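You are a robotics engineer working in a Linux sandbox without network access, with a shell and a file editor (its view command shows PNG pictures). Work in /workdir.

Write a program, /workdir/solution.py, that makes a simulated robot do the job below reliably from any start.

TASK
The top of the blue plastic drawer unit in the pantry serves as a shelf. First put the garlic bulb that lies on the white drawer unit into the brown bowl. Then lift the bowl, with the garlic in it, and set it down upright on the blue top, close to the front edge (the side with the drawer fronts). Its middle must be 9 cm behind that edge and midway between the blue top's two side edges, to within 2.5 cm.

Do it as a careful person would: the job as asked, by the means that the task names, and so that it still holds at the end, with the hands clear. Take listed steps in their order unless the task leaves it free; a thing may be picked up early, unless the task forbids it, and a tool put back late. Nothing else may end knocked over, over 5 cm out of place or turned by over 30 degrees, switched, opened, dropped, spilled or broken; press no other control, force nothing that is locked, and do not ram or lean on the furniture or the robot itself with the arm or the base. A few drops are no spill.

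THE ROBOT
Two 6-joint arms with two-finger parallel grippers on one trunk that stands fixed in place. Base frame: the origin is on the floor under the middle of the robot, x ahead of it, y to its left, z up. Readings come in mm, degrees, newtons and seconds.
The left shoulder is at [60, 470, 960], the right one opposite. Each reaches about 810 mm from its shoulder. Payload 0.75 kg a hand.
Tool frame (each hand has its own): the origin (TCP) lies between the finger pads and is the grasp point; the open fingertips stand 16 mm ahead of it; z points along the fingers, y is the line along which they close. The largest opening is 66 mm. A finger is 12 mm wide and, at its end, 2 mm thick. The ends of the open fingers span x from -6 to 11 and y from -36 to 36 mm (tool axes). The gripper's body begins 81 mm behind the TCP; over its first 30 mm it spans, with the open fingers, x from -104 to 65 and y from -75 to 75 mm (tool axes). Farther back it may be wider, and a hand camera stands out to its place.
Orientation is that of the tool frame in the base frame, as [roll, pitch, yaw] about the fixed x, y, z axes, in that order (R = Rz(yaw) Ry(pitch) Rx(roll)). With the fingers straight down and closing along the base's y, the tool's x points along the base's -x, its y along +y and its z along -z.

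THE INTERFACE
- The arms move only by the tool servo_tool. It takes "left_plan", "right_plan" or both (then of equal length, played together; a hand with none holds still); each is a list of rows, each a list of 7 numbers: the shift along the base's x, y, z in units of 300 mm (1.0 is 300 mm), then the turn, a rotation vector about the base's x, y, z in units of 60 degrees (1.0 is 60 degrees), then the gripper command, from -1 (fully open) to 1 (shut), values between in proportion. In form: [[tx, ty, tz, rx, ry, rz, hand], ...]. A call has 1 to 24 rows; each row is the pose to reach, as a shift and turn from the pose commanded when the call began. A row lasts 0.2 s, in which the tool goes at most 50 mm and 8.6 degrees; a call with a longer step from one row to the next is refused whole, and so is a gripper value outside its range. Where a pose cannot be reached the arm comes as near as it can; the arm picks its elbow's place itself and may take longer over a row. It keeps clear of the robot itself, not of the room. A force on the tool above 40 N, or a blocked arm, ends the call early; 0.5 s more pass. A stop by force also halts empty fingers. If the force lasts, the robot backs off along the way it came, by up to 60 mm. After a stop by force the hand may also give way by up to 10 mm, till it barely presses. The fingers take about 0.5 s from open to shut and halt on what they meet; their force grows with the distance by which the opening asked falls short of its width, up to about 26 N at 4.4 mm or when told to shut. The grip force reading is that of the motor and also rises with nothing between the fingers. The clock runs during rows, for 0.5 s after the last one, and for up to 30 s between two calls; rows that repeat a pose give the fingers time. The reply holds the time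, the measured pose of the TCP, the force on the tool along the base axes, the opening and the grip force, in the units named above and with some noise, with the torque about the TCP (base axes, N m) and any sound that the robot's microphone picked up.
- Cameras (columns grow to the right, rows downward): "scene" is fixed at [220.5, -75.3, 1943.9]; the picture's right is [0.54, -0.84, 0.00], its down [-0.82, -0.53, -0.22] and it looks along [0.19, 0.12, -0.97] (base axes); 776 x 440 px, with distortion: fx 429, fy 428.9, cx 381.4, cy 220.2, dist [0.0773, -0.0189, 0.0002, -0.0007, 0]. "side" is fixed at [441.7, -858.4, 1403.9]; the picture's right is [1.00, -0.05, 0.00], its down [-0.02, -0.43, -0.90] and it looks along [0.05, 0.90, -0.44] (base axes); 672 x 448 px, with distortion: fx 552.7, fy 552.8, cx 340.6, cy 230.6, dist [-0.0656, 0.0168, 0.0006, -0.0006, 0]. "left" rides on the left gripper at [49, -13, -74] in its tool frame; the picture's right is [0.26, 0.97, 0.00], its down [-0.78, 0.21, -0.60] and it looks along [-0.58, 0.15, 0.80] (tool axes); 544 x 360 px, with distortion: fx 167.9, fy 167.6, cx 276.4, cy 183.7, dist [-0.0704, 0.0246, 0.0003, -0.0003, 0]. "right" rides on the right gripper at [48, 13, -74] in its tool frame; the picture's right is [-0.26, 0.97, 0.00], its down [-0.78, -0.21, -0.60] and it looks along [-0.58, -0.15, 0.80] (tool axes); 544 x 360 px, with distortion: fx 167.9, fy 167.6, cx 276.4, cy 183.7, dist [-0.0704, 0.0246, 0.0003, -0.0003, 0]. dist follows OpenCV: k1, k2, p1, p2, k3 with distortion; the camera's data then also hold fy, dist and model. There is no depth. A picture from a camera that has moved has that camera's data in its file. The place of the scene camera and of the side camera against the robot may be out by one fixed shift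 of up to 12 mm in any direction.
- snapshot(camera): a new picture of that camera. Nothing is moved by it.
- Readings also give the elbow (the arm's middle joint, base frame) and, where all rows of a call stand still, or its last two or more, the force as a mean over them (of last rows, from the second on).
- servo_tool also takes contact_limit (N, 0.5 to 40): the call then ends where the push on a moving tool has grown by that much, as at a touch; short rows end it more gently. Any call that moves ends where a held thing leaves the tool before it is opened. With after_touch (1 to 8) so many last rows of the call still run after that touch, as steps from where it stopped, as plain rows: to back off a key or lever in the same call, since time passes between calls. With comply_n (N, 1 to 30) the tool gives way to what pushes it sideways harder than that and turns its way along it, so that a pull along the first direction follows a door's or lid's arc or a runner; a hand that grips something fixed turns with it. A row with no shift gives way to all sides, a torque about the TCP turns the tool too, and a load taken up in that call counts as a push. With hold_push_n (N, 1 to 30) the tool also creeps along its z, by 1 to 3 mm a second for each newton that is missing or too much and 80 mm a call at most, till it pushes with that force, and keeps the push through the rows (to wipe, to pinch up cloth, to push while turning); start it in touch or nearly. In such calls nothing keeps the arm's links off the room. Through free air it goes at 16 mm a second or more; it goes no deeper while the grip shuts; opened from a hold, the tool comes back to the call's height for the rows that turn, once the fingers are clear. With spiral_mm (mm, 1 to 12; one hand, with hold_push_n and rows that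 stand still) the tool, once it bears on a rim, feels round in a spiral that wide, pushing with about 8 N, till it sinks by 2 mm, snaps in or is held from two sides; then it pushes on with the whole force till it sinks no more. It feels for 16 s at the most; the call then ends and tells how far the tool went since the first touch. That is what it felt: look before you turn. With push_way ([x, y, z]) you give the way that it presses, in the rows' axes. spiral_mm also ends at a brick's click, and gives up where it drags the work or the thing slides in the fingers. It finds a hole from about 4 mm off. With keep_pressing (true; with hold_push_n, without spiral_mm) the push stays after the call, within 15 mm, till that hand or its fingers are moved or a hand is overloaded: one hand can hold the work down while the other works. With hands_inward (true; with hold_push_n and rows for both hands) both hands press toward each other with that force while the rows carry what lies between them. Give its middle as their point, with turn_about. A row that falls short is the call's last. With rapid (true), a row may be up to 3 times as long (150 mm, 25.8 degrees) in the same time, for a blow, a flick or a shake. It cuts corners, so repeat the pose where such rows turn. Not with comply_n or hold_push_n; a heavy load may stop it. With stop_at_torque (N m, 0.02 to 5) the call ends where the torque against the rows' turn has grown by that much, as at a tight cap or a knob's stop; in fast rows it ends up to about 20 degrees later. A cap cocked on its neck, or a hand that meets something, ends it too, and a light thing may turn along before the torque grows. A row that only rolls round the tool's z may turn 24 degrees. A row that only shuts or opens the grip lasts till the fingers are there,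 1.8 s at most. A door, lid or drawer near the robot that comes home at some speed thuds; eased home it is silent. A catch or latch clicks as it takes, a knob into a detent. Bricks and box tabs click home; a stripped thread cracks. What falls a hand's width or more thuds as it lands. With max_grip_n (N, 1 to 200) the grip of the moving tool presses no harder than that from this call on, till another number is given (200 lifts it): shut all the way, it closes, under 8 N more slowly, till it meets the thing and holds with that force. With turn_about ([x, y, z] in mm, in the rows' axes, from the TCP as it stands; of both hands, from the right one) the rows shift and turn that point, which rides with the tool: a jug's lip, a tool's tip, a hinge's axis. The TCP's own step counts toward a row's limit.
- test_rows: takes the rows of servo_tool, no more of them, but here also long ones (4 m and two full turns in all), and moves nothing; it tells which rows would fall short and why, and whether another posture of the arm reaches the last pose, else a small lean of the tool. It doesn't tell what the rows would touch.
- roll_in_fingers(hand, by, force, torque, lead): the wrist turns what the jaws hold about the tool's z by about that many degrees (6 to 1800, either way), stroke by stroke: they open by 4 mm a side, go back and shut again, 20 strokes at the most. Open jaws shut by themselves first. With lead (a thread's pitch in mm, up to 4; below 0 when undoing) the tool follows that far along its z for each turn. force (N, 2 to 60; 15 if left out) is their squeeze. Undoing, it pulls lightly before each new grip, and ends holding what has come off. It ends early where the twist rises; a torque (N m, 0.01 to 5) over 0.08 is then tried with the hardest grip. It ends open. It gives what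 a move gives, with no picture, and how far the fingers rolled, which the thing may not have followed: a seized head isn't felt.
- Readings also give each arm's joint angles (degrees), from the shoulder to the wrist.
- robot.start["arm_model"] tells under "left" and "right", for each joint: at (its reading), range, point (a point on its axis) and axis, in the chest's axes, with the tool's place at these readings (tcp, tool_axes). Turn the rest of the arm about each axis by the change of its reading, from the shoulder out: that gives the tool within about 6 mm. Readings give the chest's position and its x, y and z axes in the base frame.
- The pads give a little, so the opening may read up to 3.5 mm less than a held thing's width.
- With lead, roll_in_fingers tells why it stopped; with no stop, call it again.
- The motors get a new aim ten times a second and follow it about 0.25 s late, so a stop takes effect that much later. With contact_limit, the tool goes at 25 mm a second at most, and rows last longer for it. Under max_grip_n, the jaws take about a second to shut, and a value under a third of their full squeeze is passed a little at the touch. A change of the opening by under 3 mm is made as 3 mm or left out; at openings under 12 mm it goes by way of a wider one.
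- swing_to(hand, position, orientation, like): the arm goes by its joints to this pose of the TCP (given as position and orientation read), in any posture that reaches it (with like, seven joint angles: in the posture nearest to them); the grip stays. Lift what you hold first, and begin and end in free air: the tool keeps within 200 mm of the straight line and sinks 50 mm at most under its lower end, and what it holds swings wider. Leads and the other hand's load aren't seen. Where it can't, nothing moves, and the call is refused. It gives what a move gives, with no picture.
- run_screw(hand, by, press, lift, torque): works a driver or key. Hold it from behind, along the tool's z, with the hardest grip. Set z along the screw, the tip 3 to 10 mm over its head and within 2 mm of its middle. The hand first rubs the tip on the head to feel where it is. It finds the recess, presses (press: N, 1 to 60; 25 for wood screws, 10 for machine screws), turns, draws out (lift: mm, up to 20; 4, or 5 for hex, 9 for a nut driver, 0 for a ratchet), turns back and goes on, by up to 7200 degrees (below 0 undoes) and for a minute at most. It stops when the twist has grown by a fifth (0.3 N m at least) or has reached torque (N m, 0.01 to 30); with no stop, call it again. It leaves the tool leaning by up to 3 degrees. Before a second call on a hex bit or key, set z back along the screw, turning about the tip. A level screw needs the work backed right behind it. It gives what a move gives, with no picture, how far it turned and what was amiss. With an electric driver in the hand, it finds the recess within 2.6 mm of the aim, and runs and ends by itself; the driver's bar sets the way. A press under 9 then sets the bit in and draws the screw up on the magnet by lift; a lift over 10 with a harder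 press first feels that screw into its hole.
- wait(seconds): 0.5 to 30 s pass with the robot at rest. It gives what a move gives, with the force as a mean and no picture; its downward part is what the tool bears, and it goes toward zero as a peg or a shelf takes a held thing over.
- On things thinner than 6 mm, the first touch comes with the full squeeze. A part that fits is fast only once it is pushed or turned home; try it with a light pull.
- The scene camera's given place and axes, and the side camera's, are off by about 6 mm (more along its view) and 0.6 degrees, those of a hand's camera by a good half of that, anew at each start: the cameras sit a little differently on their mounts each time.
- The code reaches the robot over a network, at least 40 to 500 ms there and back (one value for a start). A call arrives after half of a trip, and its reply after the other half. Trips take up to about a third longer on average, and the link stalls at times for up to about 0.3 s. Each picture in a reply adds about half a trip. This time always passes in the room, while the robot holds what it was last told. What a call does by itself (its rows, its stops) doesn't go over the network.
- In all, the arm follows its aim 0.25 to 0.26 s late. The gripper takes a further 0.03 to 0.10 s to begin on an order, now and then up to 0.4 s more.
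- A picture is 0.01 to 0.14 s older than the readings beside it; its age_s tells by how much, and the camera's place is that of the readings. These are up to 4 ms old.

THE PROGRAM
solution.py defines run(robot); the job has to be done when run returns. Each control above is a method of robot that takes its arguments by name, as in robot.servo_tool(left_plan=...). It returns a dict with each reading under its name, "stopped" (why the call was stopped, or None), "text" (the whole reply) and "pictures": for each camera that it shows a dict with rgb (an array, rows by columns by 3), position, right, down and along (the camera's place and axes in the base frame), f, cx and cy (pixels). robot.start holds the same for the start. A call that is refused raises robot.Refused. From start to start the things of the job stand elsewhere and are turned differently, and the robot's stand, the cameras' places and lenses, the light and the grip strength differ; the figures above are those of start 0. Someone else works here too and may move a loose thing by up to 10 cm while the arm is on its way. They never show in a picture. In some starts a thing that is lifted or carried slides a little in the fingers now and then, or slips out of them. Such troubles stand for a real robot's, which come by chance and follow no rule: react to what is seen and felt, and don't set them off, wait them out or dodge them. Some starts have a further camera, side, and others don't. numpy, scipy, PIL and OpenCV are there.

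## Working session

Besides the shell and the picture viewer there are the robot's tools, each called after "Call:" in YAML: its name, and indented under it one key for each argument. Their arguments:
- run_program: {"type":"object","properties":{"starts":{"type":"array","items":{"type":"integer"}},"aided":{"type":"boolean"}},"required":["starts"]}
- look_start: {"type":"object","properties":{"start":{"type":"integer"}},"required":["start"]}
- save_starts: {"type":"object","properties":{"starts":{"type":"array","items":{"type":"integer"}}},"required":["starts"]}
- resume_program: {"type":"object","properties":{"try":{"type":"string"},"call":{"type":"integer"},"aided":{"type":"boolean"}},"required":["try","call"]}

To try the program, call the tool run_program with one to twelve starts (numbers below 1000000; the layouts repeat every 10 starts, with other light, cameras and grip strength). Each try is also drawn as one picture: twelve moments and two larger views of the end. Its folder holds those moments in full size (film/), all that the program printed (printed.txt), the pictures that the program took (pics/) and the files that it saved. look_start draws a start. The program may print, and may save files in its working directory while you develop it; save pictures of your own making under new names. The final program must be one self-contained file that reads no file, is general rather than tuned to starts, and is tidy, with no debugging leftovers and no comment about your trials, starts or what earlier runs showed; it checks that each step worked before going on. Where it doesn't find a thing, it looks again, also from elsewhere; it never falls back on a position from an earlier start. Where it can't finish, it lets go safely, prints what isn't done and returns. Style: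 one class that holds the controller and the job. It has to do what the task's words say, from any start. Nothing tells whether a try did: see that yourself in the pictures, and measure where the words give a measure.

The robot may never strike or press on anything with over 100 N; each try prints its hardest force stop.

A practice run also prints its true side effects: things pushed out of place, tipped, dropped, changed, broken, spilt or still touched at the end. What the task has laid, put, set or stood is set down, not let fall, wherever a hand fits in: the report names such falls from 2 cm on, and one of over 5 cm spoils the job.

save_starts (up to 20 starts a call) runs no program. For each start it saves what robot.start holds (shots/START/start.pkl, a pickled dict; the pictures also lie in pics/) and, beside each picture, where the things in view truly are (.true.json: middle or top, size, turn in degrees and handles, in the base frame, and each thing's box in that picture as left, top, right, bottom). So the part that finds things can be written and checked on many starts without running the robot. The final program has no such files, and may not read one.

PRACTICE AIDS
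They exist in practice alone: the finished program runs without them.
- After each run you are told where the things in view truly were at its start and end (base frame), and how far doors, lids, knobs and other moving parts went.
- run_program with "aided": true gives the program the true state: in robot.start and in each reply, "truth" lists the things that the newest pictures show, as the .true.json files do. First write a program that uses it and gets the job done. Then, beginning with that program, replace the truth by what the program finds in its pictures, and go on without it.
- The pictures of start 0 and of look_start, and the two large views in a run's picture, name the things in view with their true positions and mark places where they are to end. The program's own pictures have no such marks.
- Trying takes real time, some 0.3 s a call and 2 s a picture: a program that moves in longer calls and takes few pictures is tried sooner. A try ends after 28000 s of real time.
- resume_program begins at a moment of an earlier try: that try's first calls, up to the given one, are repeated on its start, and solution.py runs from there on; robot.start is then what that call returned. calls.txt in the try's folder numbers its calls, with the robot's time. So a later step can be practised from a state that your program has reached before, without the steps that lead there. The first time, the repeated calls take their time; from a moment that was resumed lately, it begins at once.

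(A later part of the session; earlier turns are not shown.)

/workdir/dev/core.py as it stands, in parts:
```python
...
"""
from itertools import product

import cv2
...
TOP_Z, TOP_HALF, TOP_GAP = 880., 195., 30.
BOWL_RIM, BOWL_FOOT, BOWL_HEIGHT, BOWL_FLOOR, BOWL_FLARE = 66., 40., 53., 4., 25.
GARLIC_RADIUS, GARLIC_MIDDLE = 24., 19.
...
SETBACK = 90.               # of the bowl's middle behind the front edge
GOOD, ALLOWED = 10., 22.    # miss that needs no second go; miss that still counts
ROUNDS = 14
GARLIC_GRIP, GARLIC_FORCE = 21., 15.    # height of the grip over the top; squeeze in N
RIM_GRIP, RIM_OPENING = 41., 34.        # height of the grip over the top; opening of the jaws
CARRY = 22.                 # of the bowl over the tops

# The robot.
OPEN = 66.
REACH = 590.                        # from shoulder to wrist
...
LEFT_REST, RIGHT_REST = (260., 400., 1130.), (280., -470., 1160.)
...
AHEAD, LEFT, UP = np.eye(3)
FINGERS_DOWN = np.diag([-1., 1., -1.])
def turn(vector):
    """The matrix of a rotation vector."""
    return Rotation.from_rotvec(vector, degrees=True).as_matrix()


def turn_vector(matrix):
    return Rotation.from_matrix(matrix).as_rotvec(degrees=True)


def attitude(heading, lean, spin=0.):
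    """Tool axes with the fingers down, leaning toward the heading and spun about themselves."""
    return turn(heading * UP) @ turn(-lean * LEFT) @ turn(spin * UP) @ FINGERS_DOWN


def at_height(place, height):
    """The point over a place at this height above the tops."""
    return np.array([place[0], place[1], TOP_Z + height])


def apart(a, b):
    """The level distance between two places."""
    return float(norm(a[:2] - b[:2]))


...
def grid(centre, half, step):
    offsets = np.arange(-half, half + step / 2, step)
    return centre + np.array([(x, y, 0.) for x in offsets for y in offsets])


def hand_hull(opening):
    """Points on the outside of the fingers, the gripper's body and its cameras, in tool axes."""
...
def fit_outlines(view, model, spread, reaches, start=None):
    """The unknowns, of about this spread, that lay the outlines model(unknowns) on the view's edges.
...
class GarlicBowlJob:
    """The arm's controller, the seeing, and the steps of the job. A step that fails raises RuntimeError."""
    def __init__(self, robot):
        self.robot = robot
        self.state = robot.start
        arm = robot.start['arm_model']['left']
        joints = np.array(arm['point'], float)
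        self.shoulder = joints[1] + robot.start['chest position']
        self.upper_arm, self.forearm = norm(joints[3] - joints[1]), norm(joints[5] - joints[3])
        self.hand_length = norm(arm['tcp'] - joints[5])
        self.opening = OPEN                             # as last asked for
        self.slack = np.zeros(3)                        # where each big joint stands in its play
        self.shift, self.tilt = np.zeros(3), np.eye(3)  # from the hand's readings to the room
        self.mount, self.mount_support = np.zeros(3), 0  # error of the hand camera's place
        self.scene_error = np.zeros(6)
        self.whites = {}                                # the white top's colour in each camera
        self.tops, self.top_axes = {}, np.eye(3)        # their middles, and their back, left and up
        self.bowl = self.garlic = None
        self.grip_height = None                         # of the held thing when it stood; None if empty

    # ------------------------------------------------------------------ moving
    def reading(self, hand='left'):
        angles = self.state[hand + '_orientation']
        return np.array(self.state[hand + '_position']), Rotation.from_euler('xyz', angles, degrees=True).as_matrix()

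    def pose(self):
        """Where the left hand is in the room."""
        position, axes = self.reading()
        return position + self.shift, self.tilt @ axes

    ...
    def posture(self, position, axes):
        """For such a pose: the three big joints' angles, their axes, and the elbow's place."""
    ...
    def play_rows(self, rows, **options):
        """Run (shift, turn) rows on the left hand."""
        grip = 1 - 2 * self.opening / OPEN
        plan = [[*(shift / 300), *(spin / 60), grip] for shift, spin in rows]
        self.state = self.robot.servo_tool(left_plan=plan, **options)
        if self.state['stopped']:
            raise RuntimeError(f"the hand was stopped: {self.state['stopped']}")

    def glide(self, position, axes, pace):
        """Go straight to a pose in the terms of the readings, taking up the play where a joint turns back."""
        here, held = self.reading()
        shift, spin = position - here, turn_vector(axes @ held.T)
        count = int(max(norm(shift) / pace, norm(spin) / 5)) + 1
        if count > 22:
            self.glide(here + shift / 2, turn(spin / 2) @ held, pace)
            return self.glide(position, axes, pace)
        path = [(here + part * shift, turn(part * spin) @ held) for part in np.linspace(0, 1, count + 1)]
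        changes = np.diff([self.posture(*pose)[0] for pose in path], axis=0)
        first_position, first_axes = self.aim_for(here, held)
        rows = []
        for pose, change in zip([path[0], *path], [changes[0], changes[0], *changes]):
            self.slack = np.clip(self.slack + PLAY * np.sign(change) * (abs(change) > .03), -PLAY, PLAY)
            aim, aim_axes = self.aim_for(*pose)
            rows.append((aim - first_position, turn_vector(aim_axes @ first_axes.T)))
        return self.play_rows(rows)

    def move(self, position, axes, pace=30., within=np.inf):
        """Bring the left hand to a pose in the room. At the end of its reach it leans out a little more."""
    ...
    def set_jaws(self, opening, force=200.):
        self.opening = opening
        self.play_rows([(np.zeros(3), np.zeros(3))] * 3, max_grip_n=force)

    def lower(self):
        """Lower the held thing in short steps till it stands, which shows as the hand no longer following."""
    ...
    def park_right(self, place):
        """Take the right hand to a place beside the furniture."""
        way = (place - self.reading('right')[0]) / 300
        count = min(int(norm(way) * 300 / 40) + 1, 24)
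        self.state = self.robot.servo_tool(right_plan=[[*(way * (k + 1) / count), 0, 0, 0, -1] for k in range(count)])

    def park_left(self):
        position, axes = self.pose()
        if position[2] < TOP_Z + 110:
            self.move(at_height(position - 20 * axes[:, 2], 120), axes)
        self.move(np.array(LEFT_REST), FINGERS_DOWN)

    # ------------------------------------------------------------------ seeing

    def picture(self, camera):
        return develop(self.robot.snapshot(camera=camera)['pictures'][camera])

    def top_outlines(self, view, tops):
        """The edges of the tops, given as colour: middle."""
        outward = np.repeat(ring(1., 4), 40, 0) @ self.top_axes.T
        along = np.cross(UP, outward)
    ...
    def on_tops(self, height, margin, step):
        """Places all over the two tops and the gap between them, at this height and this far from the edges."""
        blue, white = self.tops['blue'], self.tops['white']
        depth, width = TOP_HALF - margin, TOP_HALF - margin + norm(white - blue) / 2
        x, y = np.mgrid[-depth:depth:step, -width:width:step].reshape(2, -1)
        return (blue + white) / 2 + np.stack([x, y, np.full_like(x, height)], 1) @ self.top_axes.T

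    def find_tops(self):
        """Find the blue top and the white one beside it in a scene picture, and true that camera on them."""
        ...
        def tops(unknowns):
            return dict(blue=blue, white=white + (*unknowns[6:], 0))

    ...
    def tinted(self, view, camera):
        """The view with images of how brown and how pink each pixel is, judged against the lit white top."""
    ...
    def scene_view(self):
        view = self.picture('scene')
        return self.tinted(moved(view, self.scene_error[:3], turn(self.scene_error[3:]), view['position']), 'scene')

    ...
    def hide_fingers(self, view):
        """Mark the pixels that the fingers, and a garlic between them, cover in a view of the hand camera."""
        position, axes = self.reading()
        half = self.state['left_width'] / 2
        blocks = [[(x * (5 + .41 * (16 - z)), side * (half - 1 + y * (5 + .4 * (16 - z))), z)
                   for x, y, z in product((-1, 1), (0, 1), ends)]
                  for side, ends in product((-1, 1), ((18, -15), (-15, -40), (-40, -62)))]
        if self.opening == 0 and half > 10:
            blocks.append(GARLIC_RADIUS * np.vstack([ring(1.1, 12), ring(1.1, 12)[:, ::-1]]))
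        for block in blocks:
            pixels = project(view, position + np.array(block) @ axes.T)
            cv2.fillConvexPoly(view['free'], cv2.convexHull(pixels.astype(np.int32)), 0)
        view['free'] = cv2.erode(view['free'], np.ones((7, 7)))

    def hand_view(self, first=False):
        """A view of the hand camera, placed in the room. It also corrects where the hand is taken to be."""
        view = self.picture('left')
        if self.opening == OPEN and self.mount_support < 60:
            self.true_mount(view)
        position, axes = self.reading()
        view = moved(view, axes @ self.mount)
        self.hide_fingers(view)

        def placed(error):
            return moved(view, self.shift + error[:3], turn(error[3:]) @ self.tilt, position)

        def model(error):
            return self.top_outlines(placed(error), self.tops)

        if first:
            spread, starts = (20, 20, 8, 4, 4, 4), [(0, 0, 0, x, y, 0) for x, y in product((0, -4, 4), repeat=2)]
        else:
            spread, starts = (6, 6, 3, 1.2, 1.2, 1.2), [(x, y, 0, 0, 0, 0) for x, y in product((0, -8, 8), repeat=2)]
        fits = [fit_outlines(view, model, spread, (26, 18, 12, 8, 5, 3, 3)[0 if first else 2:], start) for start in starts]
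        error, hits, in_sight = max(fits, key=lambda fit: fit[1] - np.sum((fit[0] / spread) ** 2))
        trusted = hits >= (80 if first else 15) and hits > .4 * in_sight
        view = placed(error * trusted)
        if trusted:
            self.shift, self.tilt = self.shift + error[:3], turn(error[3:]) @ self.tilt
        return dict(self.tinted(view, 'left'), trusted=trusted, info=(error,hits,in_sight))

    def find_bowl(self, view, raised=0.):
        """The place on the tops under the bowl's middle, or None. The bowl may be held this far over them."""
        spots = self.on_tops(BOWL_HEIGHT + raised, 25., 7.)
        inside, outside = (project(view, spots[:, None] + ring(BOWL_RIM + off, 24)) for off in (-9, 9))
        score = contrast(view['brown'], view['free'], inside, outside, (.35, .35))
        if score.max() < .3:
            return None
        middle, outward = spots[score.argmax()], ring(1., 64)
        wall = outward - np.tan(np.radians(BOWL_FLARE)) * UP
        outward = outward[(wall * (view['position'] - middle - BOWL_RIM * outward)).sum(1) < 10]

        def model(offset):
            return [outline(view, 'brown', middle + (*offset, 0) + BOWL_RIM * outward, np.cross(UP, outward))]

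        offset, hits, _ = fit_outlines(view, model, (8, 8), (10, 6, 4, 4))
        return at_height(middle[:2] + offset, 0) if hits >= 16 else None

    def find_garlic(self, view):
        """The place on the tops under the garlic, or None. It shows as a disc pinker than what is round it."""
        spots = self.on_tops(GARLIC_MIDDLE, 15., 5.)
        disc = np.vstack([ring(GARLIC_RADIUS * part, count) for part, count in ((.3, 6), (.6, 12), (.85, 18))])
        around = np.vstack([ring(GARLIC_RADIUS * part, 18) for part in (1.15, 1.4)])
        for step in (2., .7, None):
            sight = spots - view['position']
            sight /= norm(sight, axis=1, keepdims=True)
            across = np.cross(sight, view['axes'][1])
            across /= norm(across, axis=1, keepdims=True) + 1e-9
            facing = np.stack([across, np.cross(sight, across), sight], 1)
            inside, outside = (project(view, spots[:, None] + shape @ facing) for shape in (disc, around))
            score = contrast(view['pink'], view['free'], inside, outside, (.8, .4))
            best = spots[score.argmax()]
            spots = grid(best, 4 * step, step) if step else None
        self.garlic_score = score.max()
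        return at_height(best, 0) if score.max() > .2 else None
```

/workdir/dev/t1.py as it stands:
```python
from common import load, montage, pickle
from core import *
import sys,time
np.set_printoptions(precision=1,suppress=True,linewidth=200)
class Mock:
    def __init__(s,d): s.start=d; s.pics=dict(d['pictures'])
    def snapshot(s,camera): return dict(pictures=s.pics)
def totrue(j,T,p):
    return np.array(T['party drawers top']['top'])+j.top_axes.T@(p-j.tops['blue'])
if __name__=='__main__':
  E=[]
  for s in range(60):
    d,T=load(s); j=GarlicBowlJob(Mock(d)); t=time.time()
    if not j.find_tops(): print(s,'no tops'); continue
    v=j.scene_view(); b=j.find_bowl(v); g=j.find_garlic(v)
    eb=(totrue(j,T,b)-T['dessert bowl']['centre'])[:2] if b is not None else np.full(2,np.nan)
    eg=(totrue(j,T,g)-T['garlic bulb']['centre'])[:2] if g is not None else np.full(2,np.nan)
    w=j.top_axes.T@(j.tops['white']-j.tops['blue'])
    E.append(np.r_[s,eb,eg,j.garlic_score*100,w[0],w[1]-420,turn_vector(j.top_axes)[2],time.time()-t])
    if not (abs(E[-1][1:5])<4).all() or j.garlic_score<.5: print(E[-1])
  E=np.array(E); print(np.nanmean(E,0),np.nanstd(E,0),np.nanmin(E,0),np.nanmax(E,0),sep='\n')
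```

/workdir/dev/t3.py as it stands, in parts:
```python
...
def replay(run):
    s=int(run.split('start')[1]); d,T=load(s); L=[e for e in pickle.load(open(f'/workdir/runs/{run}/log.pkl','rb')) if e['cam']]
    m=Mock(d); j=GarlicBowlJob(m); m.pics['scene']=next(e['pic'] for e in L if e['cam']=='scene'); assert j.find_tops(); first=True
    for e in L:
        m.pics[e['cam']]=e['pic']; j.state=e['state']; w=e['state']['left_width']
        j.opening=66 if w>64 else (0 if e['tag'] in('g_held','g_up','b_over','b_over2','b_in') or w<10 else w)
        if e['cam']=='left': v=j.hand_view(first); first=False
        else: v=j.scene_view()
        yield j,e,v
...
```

```bash
cd /workdir/dev; python - <<'E'
s=open('core.py').read()
s=s.replace("from itertools import product\n","from contextlib import suppress\nfrom itertools import product\n")
s=s.replace('''        self.grip_height = None                         # of the held thing when it stood; None if empty
''','''        self.carried = False                            # the bowl, since the garlic went into it
        self.rest_height = 0.                           # of the hand when the held thing stands
        self.not_done = 'the garlic is not in the bowl, and the bowl is not on the blue top'
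''')
s=s.replace('''        self.mount, self.mount_support''','''        self.hand_known = False
        self.mount, self.mount_support''',1)
s=s.replace("self.grip_height","self.rest_height")
s=s.replace("def hand_view(self, first=False):","def hand_view(self):")
a=s.index("        if first:\n"); b=s.index("    def find_bowl")
s=s[:a]+'''        if self.hand_known:
            spread, reaches, least = (6, 6, 3, 1.2, 1.2, 1.2), (12, 8, 5, 3, 3), 15
            starts = [(x, y, 0, 0, 0, 0) for x, y in product((0, -8, 8), repeat=2)]
        else:
            spread, reaches, least = (20, 20, 8, 4, 4, 4), (26, 18, 12, 8, 5, 3, 3), 75
            starts = [(0, 0, 0, x, y, 0) for x, y in product((0, -4, 4), repeat=2)]
        fits = [fit_outlines(view, model, spread, reaches, start) for start in starts]
        error, hits, in_sight = max(fits, key=lambda fit: fit[1] - np.sum((fit[0] / spread) ** 2))
        self.info = (hits, in_sight)
        if hits >= max(least, .55 * in_sight):
            self.shift, self.tilt, self.hand_known = self.shift + error[:3], turn(error[3:]) @ self.tilt, True
        return self.tinted(placed(np.zeros(6)), 'left')

'''+s[b:]
s=s.replace('''    def find_garlic(self, view):
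        """The place on the tops under the garlic, or None. It shows as a disc pinker than what is round it."""
        spots = self.on_tops(GARLIC_MIDDLE, 15., 5.)
''','''    def find_garlic(self, view, near=None):
        """The place on the tops under the garlic, or None. It shows as a disc pinker than what is round it."""
        spots = self.on_tops(GARLIC_MIDDLE, 15., 5.) if near is None else grid(near + GARLIC_MIDDLE * UP, 25., 5.)
''').replace("score.max() > .2 else","score.max() > .42 else")
a=s.index("    def park_left"); b=s.index("    # ------------------------------------------------------------------ seeing")
s=s[:a]+'''    def holding(self):
        return self.opening == 0 and self.state['left_width'] > .6

    def let_go(self):
        """Set down what the hand holds, if anything, and back away along the fingers."""
        if self.holding():
            with suppress(RuntimeError):
                self.lower()
            self.set_jaws(np.clip(self.state['left_width'] + 12, RIM_OPENING, OPEN))
        position, axes = self.pose()
        if position[2] < TOP_Z + 100:
            self.move(position - 45 * axes[:, 2], axes, pace=9.)
            self.move(at_height(position - 60 * axes[:, 2], max(115., position[2] - TOP_Z + 60)), axes)
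        if self.opening != OPEN:
            self.set_jaws(OPEN)

'''+s[b:]
s+='''
    def lookouts(self):
        """Bring the left hand to one pose after another, from which it sees the tops and hides little of them."""
        yield self.move(np.array(LEFT_REST), FINGERS_DOWN)
        for aside, heading in ((40., 0.), (-110., -10.), (-210., -40.)):
            place = self.tops['white'] + self.top_axes @ (-TOP_HALF, aside, 200.)
            yield self.move(place, attitude(heading, 10.))

    def survey(self):
        """Take both hands out of the scene camera's way, find the tops, and find where the left hand is."""
        for aside in (0., 40., 80.):
            self.park_right(np.array(RIGHT_REST) - aside * AHEAD)
            self.move(np.array(LEFT_REST) - aside * AHEAD / 2, FINGERS_DOWN)
            if self.find_tops():
                break
        else:
            raise LookupError('the blue top was not found')
        for _ in self.lookouts():
            self.hand_view()
            if self.hand_known:
                return
        raise LookupError("the hand's camera did not make out the tops")

    def locate(self):
        """Find the bowl and the garlic afresh, if need be with the hand's camera and from several sides."""
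        self.bowl = self.garlic = None
        for _ in self.lookouts():
            for look in (self.scene_view, self.hand_view):
                view = look()
                self.bowl = self.find_bowl(view) if self.bowl is None else self.bowl
                self.garlic = self.find_garlic(view) if self.garlic is None else self.garlic
                if self.bowl is not None and self.garlic is not None:
                    return
        raise LookupError(f"the {'bowl' if self.bowl is None else 'garlic'} was not found")

    def see_bowl(self, view):
        """Update the bowl's place from a view of the hand's camera, else the scene's. Tells if it was seen."""
        place = self.find_bowl(view)
        place = self.find_bowl(self.scene_view()) if place is None else place
        self.bowl = self.bowl if place is None else place
        return place is not None

    def see_garlic(self, view):
        """Update the garlic's place likewise."""
        place = self.find_garlic(view, near=self.garlic)
        place = self.find_garlic(self.scene_view()) if place is None else place
        self.garlic = self.garlic if place is None else place
        return place is not None

    # ------------------------------------------------------------------ planning

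    def heading_to(self, place):
        return np.degrees(np.arctan2(*(place - self.shoulder)[1::-1]))

    def strain(self, position, axes):
        """How awkward a pose in the room is for the arm; infinite where it can't take it."""
        position, axes = position - self.shift, self.tilt.T @ axes
        wrist, fingers = self.wrist(position, axes), axes[:, 2]
        _, hinges, elbow = self.posture(position, axes)
        forearm = (self.shoulder + wrist - elbow) / self.forearm
        bend = np.degrees(np.arccos(np.clip(fingers @ forearm, -1, 1)))
        twist = abs(np.degrees(np.arctan2(fingers @ hinges[2], fingers @ np.cross(forearm, hinges[2]))))
        if norm(wrist) > REACH or not 15 < bend < 118 or twist > 60:
            return np.inf
        return .05 * twist + .2 * max(0., norm(wrist) - REACH + 30)

    def room_left(self, points, bowl):
        """How near points come to the wall behind the tops, the shelves on their left, and a bowl if given."""
        back, left, height = ((points - self.tops['white']) @ self.top_axes).T
        room = np.minimum(TOP_HALF - back, TOP_HALF + TOP_GAP - left)
        if bowl is None:
            return room
        radius = norm(points[:, :2] - bowl[:2], axis=1)
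        beside = .9 * (radius - BOWL_FOOT - height * np.tan(np.radians(BOWL_FLARE)))
        above = np.hypot(np.maximum(radius - BOWL_RIM, 0), height - BOWL_HEIGHT)
        return np.minimum(room, 5 + np.where(height > BOWL_HEIGHT, above, beside))

    def best_attitude(self, position, leans, bowl=None):
        """The tool axes with which the hand comes to a point with the most room and the least strain."""
        hull = hand_hull(OPEN)
        tips = hull[:, 2] > -20
        best, best_score = None, -np.inf
        for lean, heading in product(leans, range(-90, 61, 10)):
            axes = attitude(heading, lean)
            strain = max(self.strain(position, axes), self.strain(position + 70 * UP - 15 * axes[:, 2], axes))
            points = position + hull @ axes.T
            room = min((self.room_left(points - back * axes[:, 2], bowl) + 10 * tips).min() for back in (0, 20, 45))
            score = min(room, points[~tips, 2].min() - TOP_Z + 8, 30) - strain - .15 * lean - .03 * abs(heading)
            if score > best_score:
                best, best_score = axes, score
        if best is None:
            raise RuntimeError('the place is out of reach')
        return best

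    def rim_grip(self, bowl, raised=0.):
        """The pose that pinches the wall of a bowl at this place, on the side that faces the shoulder."""
        heading = self.heading_to(bowl)
        radius = BOWL_FOOT - 1.5 + RIM_GRIP * np.tan(np.radians(BOWL_FLARE))
        position = at_height(bowl, RIM_GRIP + raised) - radius * turn(heading * UP) @ AHEAD
        return position, attitude(heading, BOWL_FLARE, -90.)

    def goal(self):
        return self.tops['blue'] + (SETBACK - TOP_HALF) * self.top_axes[:, 0]

    # ------------------------------------------------------------------ the job

    @staticmethod
    def require(condition, trouble):
        if not condition:
            raise RuntimeError(trouble)

    def pick_garlic(self):
        """Close in on the garlic, looking on the way, and grip it."""
        for _ in range(4):
            garlic, bowl = self.garlic, self.bowl
            axes = self.best_attitude(at_height(garlic, GARLIC_GRIP), range(0, 61, 5), bowl)
            self.move(at_height(garlic, GARLIC_GRIP + 35) - 85 * axes[:, 2], axes)
            view = self.hand_view()
            self.see_bowl(view)
            self.require(self.see_garlic(view), 'the garlic is no longer in sight')
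            if max(apart(garlic, self.garlic), apart(bowl, self.bowl)) < 18:
                break
        self.move(at_height(self.garlic, GARLIC_GRIP) - 50 * axes[:, 2], axes, pace=15.)
        self.require(self.see_garlic(self.hand_view()) and apart(garlic, self.garlic) < 25, 'the garlic has moved')
        self.move(at_height(self.garlic, GARLIC_GRIP), axes, pace=10., within=4.)
        self.rest_height = self.pose()[0][2] - TOP_Z
        self.set_jaws(0., GARLIC_FORCE)
        self.require(self.state['left_width'] > 30, 'the fingers missed the garlic')

    def put_garlic_in_bowl(self):
        self.pick_garlic()
        self.carried = False
        position, picked = self.pose()
        over = self.rest_height + BOWL_HEIGHT + 18
        lifted = at_height(position - 15 * picked[:, 2], over)
        self.move(lifted, picked, pace=15., within=6.)
        for _ in range(4):
            self.require(self.holding(), 'the garlic slipped')
            bowl = self.bowl
            axes = self.best_attitude(at_height(bowl, GARLIC_GRIP), range(10, 36, 5))
            self.move(at_height(bowl, over), axes, pace=25.)
            if not self.see_bowl(self.hand_view()):
                self.move(lifted, picked, pace=25.)
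                self.require(self.see_bowl(self.hand_view()), 'the bowl is no longer in sight')
                self.move(at_height(bowl, over), axes, pace=25.)
            if apart(bowl, self.bowl) < 12:
                break
        self.require(self.holding(), 'the garlic slipped')
        self.rest_height += BOWL_FLOOR
        self.move(at_height(self.bowl, self.rest_height + 30), axes, pace=12.)
        self.move(at_height(self.bowl, self.rest_height + 14), axes, pace=8.)
        self.let_go()

    def pick_bowl(self):
        """Close in on the bowl's rim, looking on the way, and pinch it."""
        self.set_jaws(RIM_OPENING)
        for _ in range(4):
            bowl = self.bowl
            position, axes = self.rim_grip(bowl)
            self.move(position - 85 * axes[:, 2], axes)
            self.require(self.see_bowl(self.hand_view()), 'the bowl is no longer in sight')
            if apart(bowl, self.bowl) < 18:
                break
        position, axes = self.rim_grip(self.bowl)
        self.move(position - 48 * axes[:, 2], axes, pace=15.)
        self.require(self.see_bowl(self.hand_view()) and apart(bowl, self.bowl) < 25, 'the bowl has moved')
        self.move(*self.rim_grip(self.bowl), pace=10., within=4.)
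        self.rest_height = self.pose()[0][2] - TOP_Z
        self.set_jaws(0.)
        self.require(self.holding(), "the fingers missed the bowl's rim")

    def move_bowl(self):
        self.pick_bowl()
        start, goal = self.bowl, self.goal()
        raised = self.rest_height - RIM_GRIP + CARRY
        self.move(*self.rim_grip(start, raised), pace=6., within=5.)
        self.carried = True
        for place in np.linspace(start, goal, int(apart(start, goal) / 90) + 2)[1:]:
            self.require(self.holding(), 'the bowl slipped')
            self.move(*self.rim_grip(place, raised), pace=15.)
        for _ in range(2):
            self.require(self.holding(), 'the bowl slipped')
            position, axes = self.pose()
            seen = self.find_bowl(self.scene_view(), raised=position[2] - TOP_Z - self.rest_height)
            if seen is None or not 4 < apart(seen, goal) < 50:
                break
            self.move(at_height(position + goal - seen, RIM_GRIP + raised), axes, pace=6.)
        self.let_go()

    def next_step(self, tolerance):
        """See what is still to do, and do the first of it. Tells whether the job was done already."""
        self.let_go()
        self.locate()
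        miss = apart(self.bowl, self.goal())
        if apart(self.garlic, self.bowl) > BOWL_FOOT:
            self.not_done = 'the garlic is not in the bowl, so the bowl has not been set in its place with it'
            self.put_garlic_in_bowl()
        elif miss > tolerance or not self.carried:
            self.not_done = f'the garlic is in the bowl, but the bowl was last seen {miss:.0f} mm from its place'
            self.move_bowl()
        else:
            print(f'Done: the bowl stands {miss:.0f} mm from its place, with the garlic in it.')
            return True
        return False

    def run(self):
        troubles = (RuntimeError, self.robot.Refused)
        try:
            self.survey()
            for left in reversed(range(ROUNDS)):
                try:
                    if self.next_step(GOOD if left > ROUNDS / 2 else ALLOWED):
                        return
                except troubles as trouble:
                    print(f'Trying again: {trouble}.')
        except (LookupError, *troubles) as trouble:
            print(f'Giving up: {trouble}.')
        with suppress(*troubles):
            self.let_go()
            self.move(np.array(LEFT_REST), FINGERS_DOWN)
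        print(f'Not done: {self.not_done}.')


def run(robot):
    GarlicBowlJob(robot).run()
'''
open('core.py','w').write(s)
E
cat > debug.py <<'E'


import pickle as _pk, sys as _sys, traceback as _tb
class _Spy:
    def __init__(s, r): s.r = r; s.start = r.start; s.Refused = r.Refused; s.log = []; s.T = {}; s.job = None; s.upd(r.start); s.txt = []
    def upd(s, r):
        for t in r.get('truth', []): s.T[t['name']] = t
    def where(s):
        f = _sys._getframe(2); out = []
        while f:
            if f.f_code.co_name in ('survey','locate','pick_garlic','put_garlic_in_bowl','pick_bowl','move_bowl','let_go','lower'): out.append(f'{f.f_code.co_name}:{f.f_lineno}')
            f = f.f_back
        return out[0] if out else '?'
    def servo_tool(s, **k):
        r = s.r.servo_tool(**k); s.upd(r)
        s.log.append(dict(tag=s.where(), cam=None, args=k, state={a: b for a, b in r.items() if a.startswith('left') or a in ('clock', 'stopped', 'text')}, T=dict(s.T)))
        return r
    def snapshot(s, camera):
        r = s.r.snapshot(camera=camera); s.upd(r); j = s.job
        s.log.append(dict(tag=s.where(), cam=camera, pic=r['pictures'][camera], state={a: b for a, b in j.state.items() if a.startswith('left') or a == 'clock'}, T=dict(s.T), opening=j.opening))
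        return r
    def __getattr__(s, n): return getattr(s.r, n)
def run(robot):
    np.set_printoptions(precision=1, suppress=True, linewidth=200)
    spy = _Spy(robot); j = spy.job = GarlicBowlJob(spy)
    def wrap(name, fmt):
        f = getattr(j, name)
        def g(*a, **k):
            w = spy.where(); n = len(spy.log)
            try: r = f(*a, **k)
            except Exception as e: spy.txt.append(f'{w} {name} RAISED {e}'); raise
            spy.txt.append(f"{j.state['clock']:6.1f} {w:24} {name:11} {fmt(r, a, k, len(spy.log) - n)}"); return r
        setattr(j, name, g)
    def tr(): return ' '.join(f"{k[0]}{np.array(spy.T[k]['centre'])}/{spy.T[k]['tilt']}" for k in ('garlic bulb', 'dessert bowl') if k in spy.T)
    wrap('move', lambda r, a, k, n: f"n{n} to{a[0]} err{j.pose()[0]-a[0]} {norm(turn_vector(j.pose()[1]@a[1].T)):.1f}deg w{j.state['left_width']} {tr()}")
    wrap('glide', lambda r, a, k, n: f"err{j.reading()[0]-a[0]} F{j.state['left_force']}")
    wrap('set_jaws', lambda r, a, k, n: f"{a} w{j.state['left_width']} f{j.state['left_grasp_force']} {tr()}")
    wrap('lower', lambda r, a, k, n: f"n{n} h{j.pose()[0][2]-TOP_Z-j.rest_height:.1f} {tr()}")
    wrap('hand_view', lambda r, a, k, n: f"sh{j.shift} t{turn_vector(j.tilt)} {j.info} m{j.mount}/{j.mount_support}")
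    wrap('find_bowl', lambda r, a, k, n: f"{a[0]['colour'].shape[1]} {r}")
    wrap('find_garlic', lambda r, a, k, n: f"{a[0]['colour'].shape[1]} {r} {j.garlic_score:.2f}")
    wrap('find_tops', lambda r, a, k, n: f"{r} {j.tops} {j.scene_error}")
    try: j.run()
    finally:
        _pk.dump(dict(log=spy.log, start={k: v for k, v in robot.start.items()}), open('log.pkl', 'wb')); open('trace.txt', 'w').write('\n'.join(spy.txt) + '\n')
E
cat > build.sh <<'E'
cd /workdir/dev
if [ "$1" = final ]; then cp core.py ../solution.py; else cat core.py debug.py > ../solution.py; fi
python -m py_compile ../solution.py && wc -l core.py
E
sh build.sh
```

```text
705 core.py
```

Call:
run_program:
  starts: [24,28]
  aided: true

```text
start 24: the program ran to its end; ended at 98 s after 58 calls; force stops 0; side effects: none; picture: runs/008_start24/film.png
truly, at the start (base frame, mm): garlic bulb middle [585.0, 205.0, 898.0], turned -135.0 degrees; dessert bowl middle [423.0, 259.0, 907.0], turned 71.0 degrees; party drawers top top [495.0, -120.0, 880.0], turned -90.0 degrees; top drawer tower drawer middle [487.0, 300.0, 729.0], slid to -0.0 (shut 0.0, open 304.0); milk powder tin middle [417.0, 224.0, 725.0], turned 106.0 degrees; top party drawers party drawer middle [487.0, -120.0, 729.0], slid to 0.0 (shut 0.0, open 304.0); milk powder tin middle [566.0, 375.0, 725.0], turned 94.0 degrees
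truly, at the end (base frame, mm): garlic bulb middle [383.0, -116.0, 902.0], turned -164.0 degrees; dessert bowl middle [390.0, -121.0, 907.0], turned 43.0 degrees; party drawers top top [495.0, -120.0, 880.0], turned -90.0 degrees
truly, parts that move: top drawer tower drawer slides from 0 (shut) to 304 (open) mm: -0 at the start, -0 to -0 on the way, -0 at the end; top party drawers party drawer slides from 0 (shut) to 304 (open) mm: 0 at the start, 0 to 0 on the way, 0 at the end; second drawer tower drawer slides from 0 (shut) to 304 (open) mm: 0 at the start, 0 to 0 on the way, 0 at the end; second party drawers party drawer slides from 0 (shut) to 304 (open) mm: 0 at the start, 0 to 0 on the way, 0 at the end
Done: the bowl stands 1 mm from its place, with the garlic in it.

start 28: the program ran to its end; ended at 97 s after 59 calls; force stops 0; side effects: none; picture: runs/008_start28/film.png
truly, at the start (base frame, mm): garlic bulb middle [660.0, 191.0, 898.0], turned -159.0 degrees; dessert bowl middle [403.0, 265.0, 907.0], turned -109.0 degrees; party drawers top top [495.0, -70.0, 880.0], turned -90.0 degrees; milk powder tin middle [417.0, 274.0, 725.0], turned 106.0 degrees; top drawer tower drawer middle [487.0, 350.0, 729.0], slid to -0.0 (shut 0.0, open 304.0); top party drawers party drawer middle [487.0, -70.0, 729.0], slid to 0.0 (shut 0.0, open 304.0); milk powder tin middle [567.0, 276.0, 725.0], turned 172.0 degrees
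truly, at the end (base frame, mm): garlic bulb middle [377.0, -69.0, 902.0], turned 174.0 degrees; dessert bowl middle [392.0, -75.0, 907.0], turned -135.0 degrees; party drawers top top [495.0, -70.0, 880.0], turned -90.0 degrees; pantry window lever middle [651.0, -635.0, 1327.0], turned to 25.0 degrees (shut 0.0, open 60.0); milk powder tin middle [417.0, 274.0, 725.0], turned 106.0 degrees
truly, parts that move: top drawer tower drawer slides from 0 (shut) to 304 (open) mm: -0 at the start, -0 to -0 on the way, -0 at the end; top party drawers party drawer slides from 0 (shut) to 304 (open) mm: 0 at the start, 0 to 0 on the way, 0 at the end; pantry window lever turns from 0 (shut) to 60 (open) degrees: 25 at the start, 25 to 25 on the way, 25 at the end; second drawer tower drawer slides from 0 (shut) to 304 (open) mm: 0 at the start, 0 to 0 on the way, 0 at the end; second party drawers party drawer slides from 0 (shut) to 304 (open) mm: 0 at the start, 0 to 0 on the way, 0 at the end
Done: the bowl stands 6 mm from its place, with the garlic in it.
```

```bash
cd /workdir; grep -v "^ *[0-9.]* \(survey\|locate\).*glide" runs/008_start28/trace.txt | awk '!/ glide / || /lower/' | cut -c1-190 | sed 's/  */ /g'
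```

```text
 5.2 survey:493 move n1 to[ 260. 400. 1130.] err[ 1.6 -0.9 1.9] 0.5deg w65.9 g[660. 191. 898.]/0 d[403. 265. 907.]/0
 5.2 survey:494 find_tops True {'blue': array([478.5, -66.5, 880. ]), 'white': array([477.9, 354.5, 880. ])} [-2.3 0.7 8.4 -0.1 -0.1 -0.3]
 6.7 survey:498 move n1 to[ 260. 400. 1130.] err[-0.5 1.1 0.7] 0.2deg w65.9 g[660. 191. 898.]/0 d[403. 265. 907.]/0
 6.7 survey:499 hand_view sh[-14.2 3.4 2.7] t[ 1.2 -1.1 2. ] (123, 122) m[-3. -2.5 1.5]/50
 8.3 locate:507 move n1 to[ 260. 400. 1130.] err[-1.1 1.6 -3.9] 1.0deg w65.9 g[660. 191. 898.]/0 d[403. 265. 907.]/0
 8.3 locate:510 find_bowl 776 [386.8 270.1 880. ]
 8.3 locate:511 find_garlic 776 [643.2 197.2 880. ] 0.71
 12.4 pick_garlic:597 move n1 to[583.1 197.2 996.1] err[ -2.6 -0.3 -11. ] 1.1deg w65.9 g[660. 191. 898.]/0 d[403. 265. 907.]/0
 12.4 pick_garlic:598 hand_view sh[-16.2 -4.3 3.2] t[-0.1 -1.1 1.5] (73, 80) m[-2. -1.5 1.2]/64
 12.4 pick_garlic:599 find_bowl 544 None
 12.4 pick_garlic:599 find_bowl 776 [386.7 269.5 880. ]
 12.4 pick_garlic:600 find_garlic 544 [645.9 195.2 880. ] 0.73
 14.8 pick_garlic:603 move n1 to[610.5 195.2 936.4] err[-0.5 -0. -0.2] 0.3deg w65.9 g[660. 191. 898.]/0 d[403. 265. 907.]/0
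 14.8 pick_garlic:604 hand_view sh[-18.5 -3.6 4.4] t[-0.5 -1. 1.1] (61, 70) m[-2. -1.5 1.2]/64
 14.8 pick_garlic:604 find_garlic 544 [642.9 195.9 880. ] 0.78
 17.4 pick_garlic:605 move n1 to[642.9 195.9 901. ] err[-0.6 1.3 -0.5] 0.3deg w65.9 g[660. 191. 898.]/0 d[403. 265. 907.]/0
 19.8 pick_garlic:607 set_jaws (0.0, 15.0) w42.8 f13.1 g[660. 195. 899.]/0 d[403. 265. 907.]/0
 23.2 put_garlic_in_bowl:616 move n2 to[632.8 197.6 971.5] err[-0.7 -0.2 0.3] 0.4deg w42.8 g[649. 195. 970.]/0 d[403. 265. 907.]/0
 26.4 put_garlic_in_bowl:621 move n1 to[386.7 269.5 971.5] err[ 1.6 0.9 17.9] 1.8deg w42.8 g[407. 272. 986.]/33 d[403. 265. 907.]/0
 26.4 put_garlic_in_bowl:622 hand_view sh[-16.9 2.2 2.6] t[-0. -1.4 1.2] (51, 50) m[-2. -1.5 1.2]/64
 26.4 put_garlic_in_bowl:622 find_bowl 544 [383.1 269.6 880. ]
 28.7 put_garlic_in_bowl:630 move n1 to[383.1 269.6 934.5] err[-3.6 3. 1. ] 0.6deg w42.8 g[396. 268. 933.]/36 d[403. 265. 907.]/0
 30.4 put_garlic_in_bowl:631 move n1 to[383.1 269.6 918.5] err[-0.3 -1.1 -0. ] 0.1deg w42.8 g[399. 264. 916.]/35 d[403. 265. 907.]/0
 31.6 lower:286 glide err[-0.5 0.2 0.3] F[2.5, -1.6, 6.8]
 31.6 lower:286 move n1 to[382.8 268.5 913.5] err[-0.5 0.2 0.3] 0.2deg w42.8 g[399. 264. 912.]/35 d[403. 265. 907.]/0
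 33.0 lower:290 glide err[-0.2 0.4 -0.8] F[3.3, -1.6, 6.4]
 34.4 lower:290 glide err[ 1. -0.9 1.6] F[4.7, -2.3, 11.8]
 35.8 lower:290 glide err[ 1.7 -0.7 3.9] F[5.8, -3.7, 16.7]
 36.7 let_go:307 lower n5 h1.9 g[401. 263. 904.]/34 d[403. 265. 907.]/0
 38.5 let_go:308 set_jaws (np.float64(54.8),) w54.8 f0.1 g[389. 263. 902.]/0 d[403. 265. 907.]/0
 40.5 let_go:311 move n1 to[376.4 267.8 950.7] err[ 0.8 -0.5 -0.5] 0.3deg w54.8 g[389. 263. 902.]/0 d[403. 265. 907.]/0
 42.0 let_go:312 move n1 to[373.7 267.9 995. ] err[ 1.1 -1.1 0.4] 0.2deg w54.8 g[389. 263. 902.]/0 d[403. 265. 907.]/0
 43.6 let_go:314 set_jaws (66.0,) w65.7 f0.1 g[389. 263. 902.]/0 d[403. 265. 907.]/0
 46.2 locate:507 move n1 to[ 260. 400. 1130.] err[-0.7 0.7 6.7] 0.9deg w65.7 g[389. 263. 902.]/0 d[403. 265. 907.]/0
 46.2 locate:510 find_bowl 776 [386.9 270. 880. ]
 46.2 locate:511 find_garlic 776 [368.9 274.8 880. ] 0.87
 47.9 pick_bowl:636 set_jaws (34.0,) w33.8 f0.1 g[389. 263. 902.]/0 d[403. 265. 907.]/0
 55.2 pick_bowl:640 move n2 to[307.1 318.8 998. ] err[ 0.1 0.6 -4.7] 1.2deg w33.8 g[389. 263. 902.]/0 d[403. 265. 907.]/0
 55.2 pick_bowl:641 hand_view sh[-17. 2.3 1.7] t[-0.6 -1.3 1.2] (134, 135) m[-2. -1.5 1.2]/64
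 55.2 pick_bowl:641 find_bowl 544 [385.3 270.2 880. ]
 57.1 pick_bowl:645 move n1 to[318.9 310.9 964.5] err[-1.4 -1.1 0. ] 0.5deg w33.8 g[389. 263. 902.]/0 d[403. 265. 907.]/0
 57.1 pick_bowl:646 hand_view sh[-17.3 4.5 2.5] t[-0.9 -1.1 0.7] (113, 123) m[-2. -1.5 1.2]/64
 57.1 pick_bowl:646 find_bowl 544 [385.1 272.1 880. ]
 59.5 pick_bowl:647 move n1 to[335.9 302.1 921. ] err[-1.5 0.8 -0.5] 0.6deg w33.8 g[389. 263. 902.]/0 d[403. 265. 907.]/0
 60.9 pick_bowl:649 set_jaws (0.0,) w1.9 f32.0 g[385. 266. 903.]/2 d[401. 268. 908.]/2
 62.7 move_bowl:656 move n1 to[335.9 302.1 942.5] err[2.4 1.3 0.2] 0.4deg w1.9 g[389. 269. 924.]/1 d[404. 271. 928.]/1
 64.9 move_bowl:660 move n1 to[338.9 225.5 942.5] err[-0.4 0.6 -2.3] 0.6deg w1.9 g[383. 186. 921.]/1 d[399. 184. 925.]/1
 67.1 move_bowl:660 move n1 to[341.5 146.3 942.5] err[-0.6 -0.1 -3.4] 0.2deg w1.9 g[380. 102. 921.]/1 d[396. 99. 925.]/1
 69.4 move_bowl:660 move n1 to[343.4 65.4 942.5] err[ 0.3 1.9 -1.6] 0.2deg w1.9 g[378. 20. 923.]/2 d[394. 15. 927.]/2
 71.6 move_bowl:660 move n1 to[344.4 -16.8 942.5] err[ 0.4 -0. -3.4] 0.4deg w1.9 g[376. -65. 921.]/1 d[391. -72. 925.]/1
 71.6 move_bowl:664 find_bowl 776 [376.9 -67.5 880. ]
 73.3 lower:286 glide err[-0.6 -0.5 1.7] F[2.7, -3.6, 6.4]
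 73.3 lower:286 move n1 to[344.8 -16.8 929.5] err[-0.6 -0.5 1.7] 0.2deg w1.9 g[376. -66. 914.]/1 d[390. -72. 917.]/1
 74.7 lower:290 glide err[ 0.2 -0.5 -0.3] F[2.8, -2.6, 6.1]
 76.1 lower:290 glide err[ 0.3 -0.4 0. ] F[3.3, -3.2, 6.4]
 77.5 lower:290 glide err[ 0.1 -0.5 1.6] F[3.8, -5.7, 7.8]
 78.9 lower:290 glide err[ 1. -1.1 3.3] F[8.5, -13.2, 13.1]
 80.4 lower:290 glide err[ 0.6 -0.6 3.6] F[8.0, -12.2, 15.6]
 81.2 let_go:307 lower n7 h-1.2 g[377. -69. 904.]/2 d[392. -75. 908.]/2
 83.5 let_go:308 set_jaws (np.float64(34.0),) w33.8 f0.1 g[377. -69. 902.]/0 d[392. -75. 907.]/0
 85.7 let_go:311 move n1 to[335.7 -3. 960.3] err[-0.6 -0.9 -3.5] 1.0deg w33.8 g[377. -69. 902.]/0 d[392. -75. 907.]/0
 87.1 let_go:312 move n1 to[332.4 2.6 995. ] err[ 0.5 -1.6 -1.6] 0.3deg w33.8 g[377. -69. 902.]/0 d[392. -75. 907.]/0
 88.5 let_go:314 set_jaws (66.0,) w65.7 f0.1 g[377. -69. 902.]/0 d[392. -75. 907.]/0
 97.1 locate:507 move n2 to[ 260. 400. 1130.] err[-0.1 0.6 4.1] 0.6deg w65.7 g[377. -69. 902.]/0 d[392. -75. 907.]/0
 97.1 locate:510 find_bowl 776 [376.9 -71.3 880. ]
 97.1 locate:511 find_garlic 776 [358.9 -61.5 880. ] 0.96
```

View /workdir/runs/008_start28/film.png

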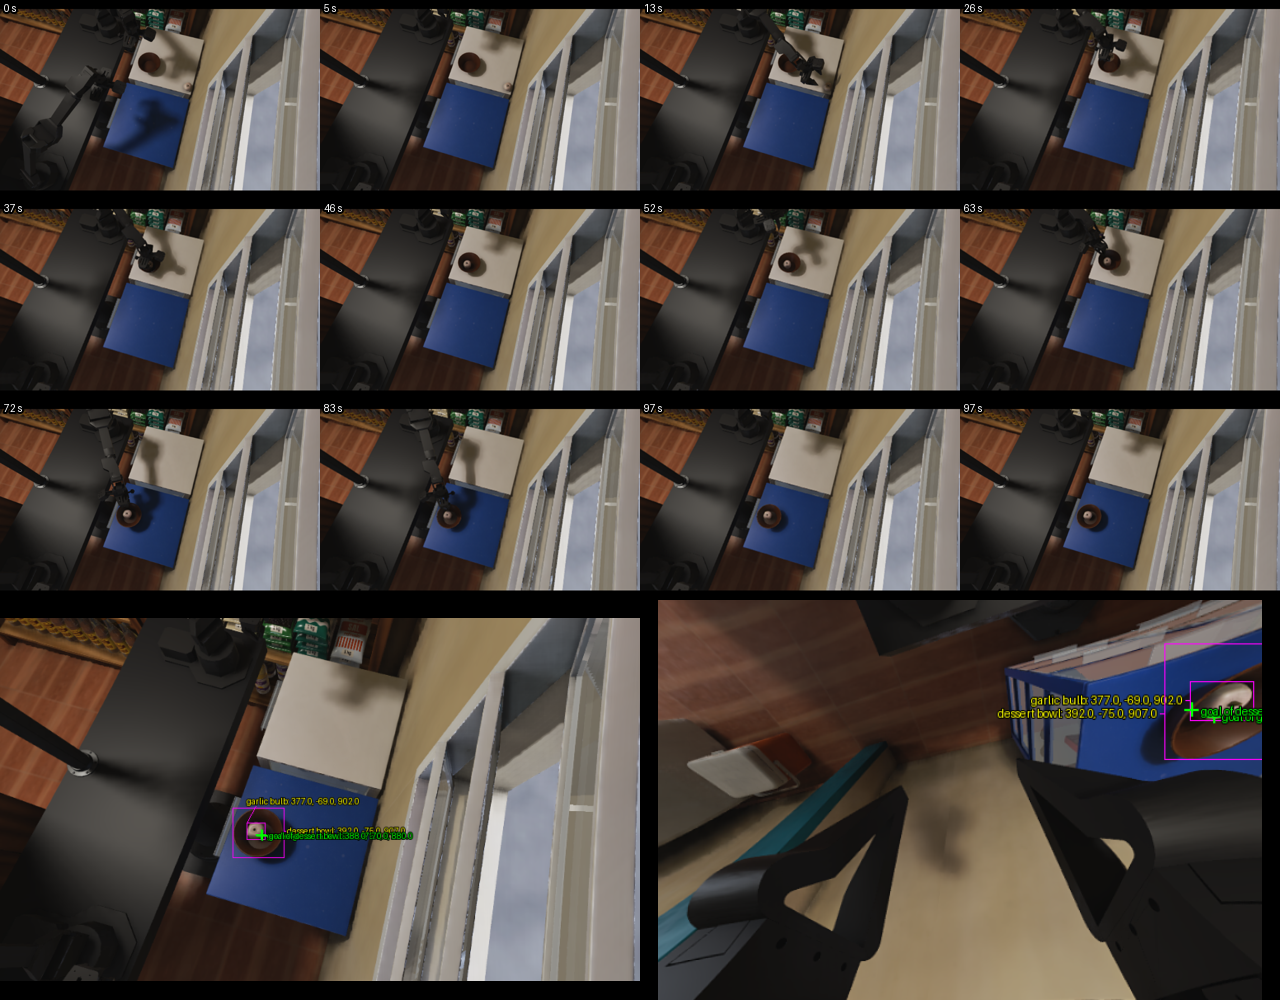

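```bash
cd /workdir/dev; python - <<'E'
s=open('core.py').read()
s=s.replace('''        self.rest_height = 0.  ''','''        self.load = None                                # the name of the thing in the hand
        self.rest_height = 0.  ''')
s=s.replace('''        self.state = self.robot.servo_tool(left_plan=plan, **options)
        if self.state['stopped']:
            raise RuntimeError(f"the hand was stopped: {self.state['stopped']}")
''','''        self.state = self.robot.servo_tool(left_plan=plan, **options)
        if self.load and self.state['left_width'] < LEAST_WIDTH[self.load]:
            lost, self.load = self.load, None
            raise RuntimeError(f'the {lost} is not between the fingers')
        self.require(not self.state['stopped'], f"the hand was stopped ({self.state['stopped']})")
''')
s=s.replace("        if count > 22:\n","        if count > (7 if self.load else 22):    # the arm sags differently from place to place\n")
s=s.replace('''    def holding(self):
        return self.opening == 0 and self.state['left_width'] > .6

''','''    def grip(self, name, force=200.):
        """Shut the jaws on a thing that stands on a top. From now on every move checks that it is still held."""
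        self.load, self.rest_height = name, self.pose()[0][2] - TOP_Z
        self.set_jaws(0., force)

''')
s=s.replace('''        if self.holding():
            with suppress(RuntimeError):
                self.lower()
''','''        if self.load:
            with suppress(RuntimeError):
                self.lower()
        if self.load:
            self.load = None
''')
s=s.replace("CARRY = 22.                 # of the bowl over the tops\n","CARRY = 20.                 # of the bowl over the tops, and of the garlic over the rim\nLEAST_WIDTH = dict(garlic=28., bowl=.6)     # of the jaws when they hold it\n")
s=s.replace("if self.opening == 0 and half > 10:","if self.load == 'garlic':")
s=s.replace('''        self.rest_height = self.pose()[0][2] - TOP_Z
        self.set_jaws(0., GARLIC_FORCE)
        self.require(self.state['left_width'] > 30, 'the fingers missed the garlic')
''','''        self.grip('garlic', GARLIC_FORCE)
''')
s=s.replace('''        self.rest_height = self.pose()[0][2] - TOP_Z
        self.set_jaws(0.)
        self.require(self.holding(), "the fingers missed the bowl's rim")
''','''        self.grip('bowl')
''')
s=s.replace("            self.require(self.holding(), 'the garlic slipped')\n","").replace("        self.require(self.holding(), 'the garlic slipped')\n","")
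s=s.replace("BOWL_HEIGHT + 18","BOWL_HEIGHT + CARRY").replace("axes, pace=25.)","axes, pace=15.)").replace("picked, pace=25.)","picked, pace=15.)")
s=s.replace('''        start, goal = self.bowl, self.goal()
''','''        goal = self.goal()
''').replace("self.rim_grip(start, raised)","self.rim_grip(self.bowl, raised)")
a=s.index("        for place in np.linspace(start"); b=s.index("            position, axes = self.pose()\n            seen")
s=s[:a]+'''        self.move(*self.rim_grip(goal, raised), pace=15.)
        for _ in range(2):
'''+s[b:]
open('core.py','w').write(s)
E
sed -i "s/j.opening=66 if w>64 else.*/j.opening=66 if w>64 else w; j.load='garlic' if e['tag'] in('g_held','g_up','b_over','b_over2','b_in') else None/; s/v=j.hand_view(first); first=False/v=j.hand_view()/" t3.py
sed -i "s/opening=j.opening))/opening=j.opening, load=j.load))/" debug.py; sh build.sh
```

```text
704 core.py
```

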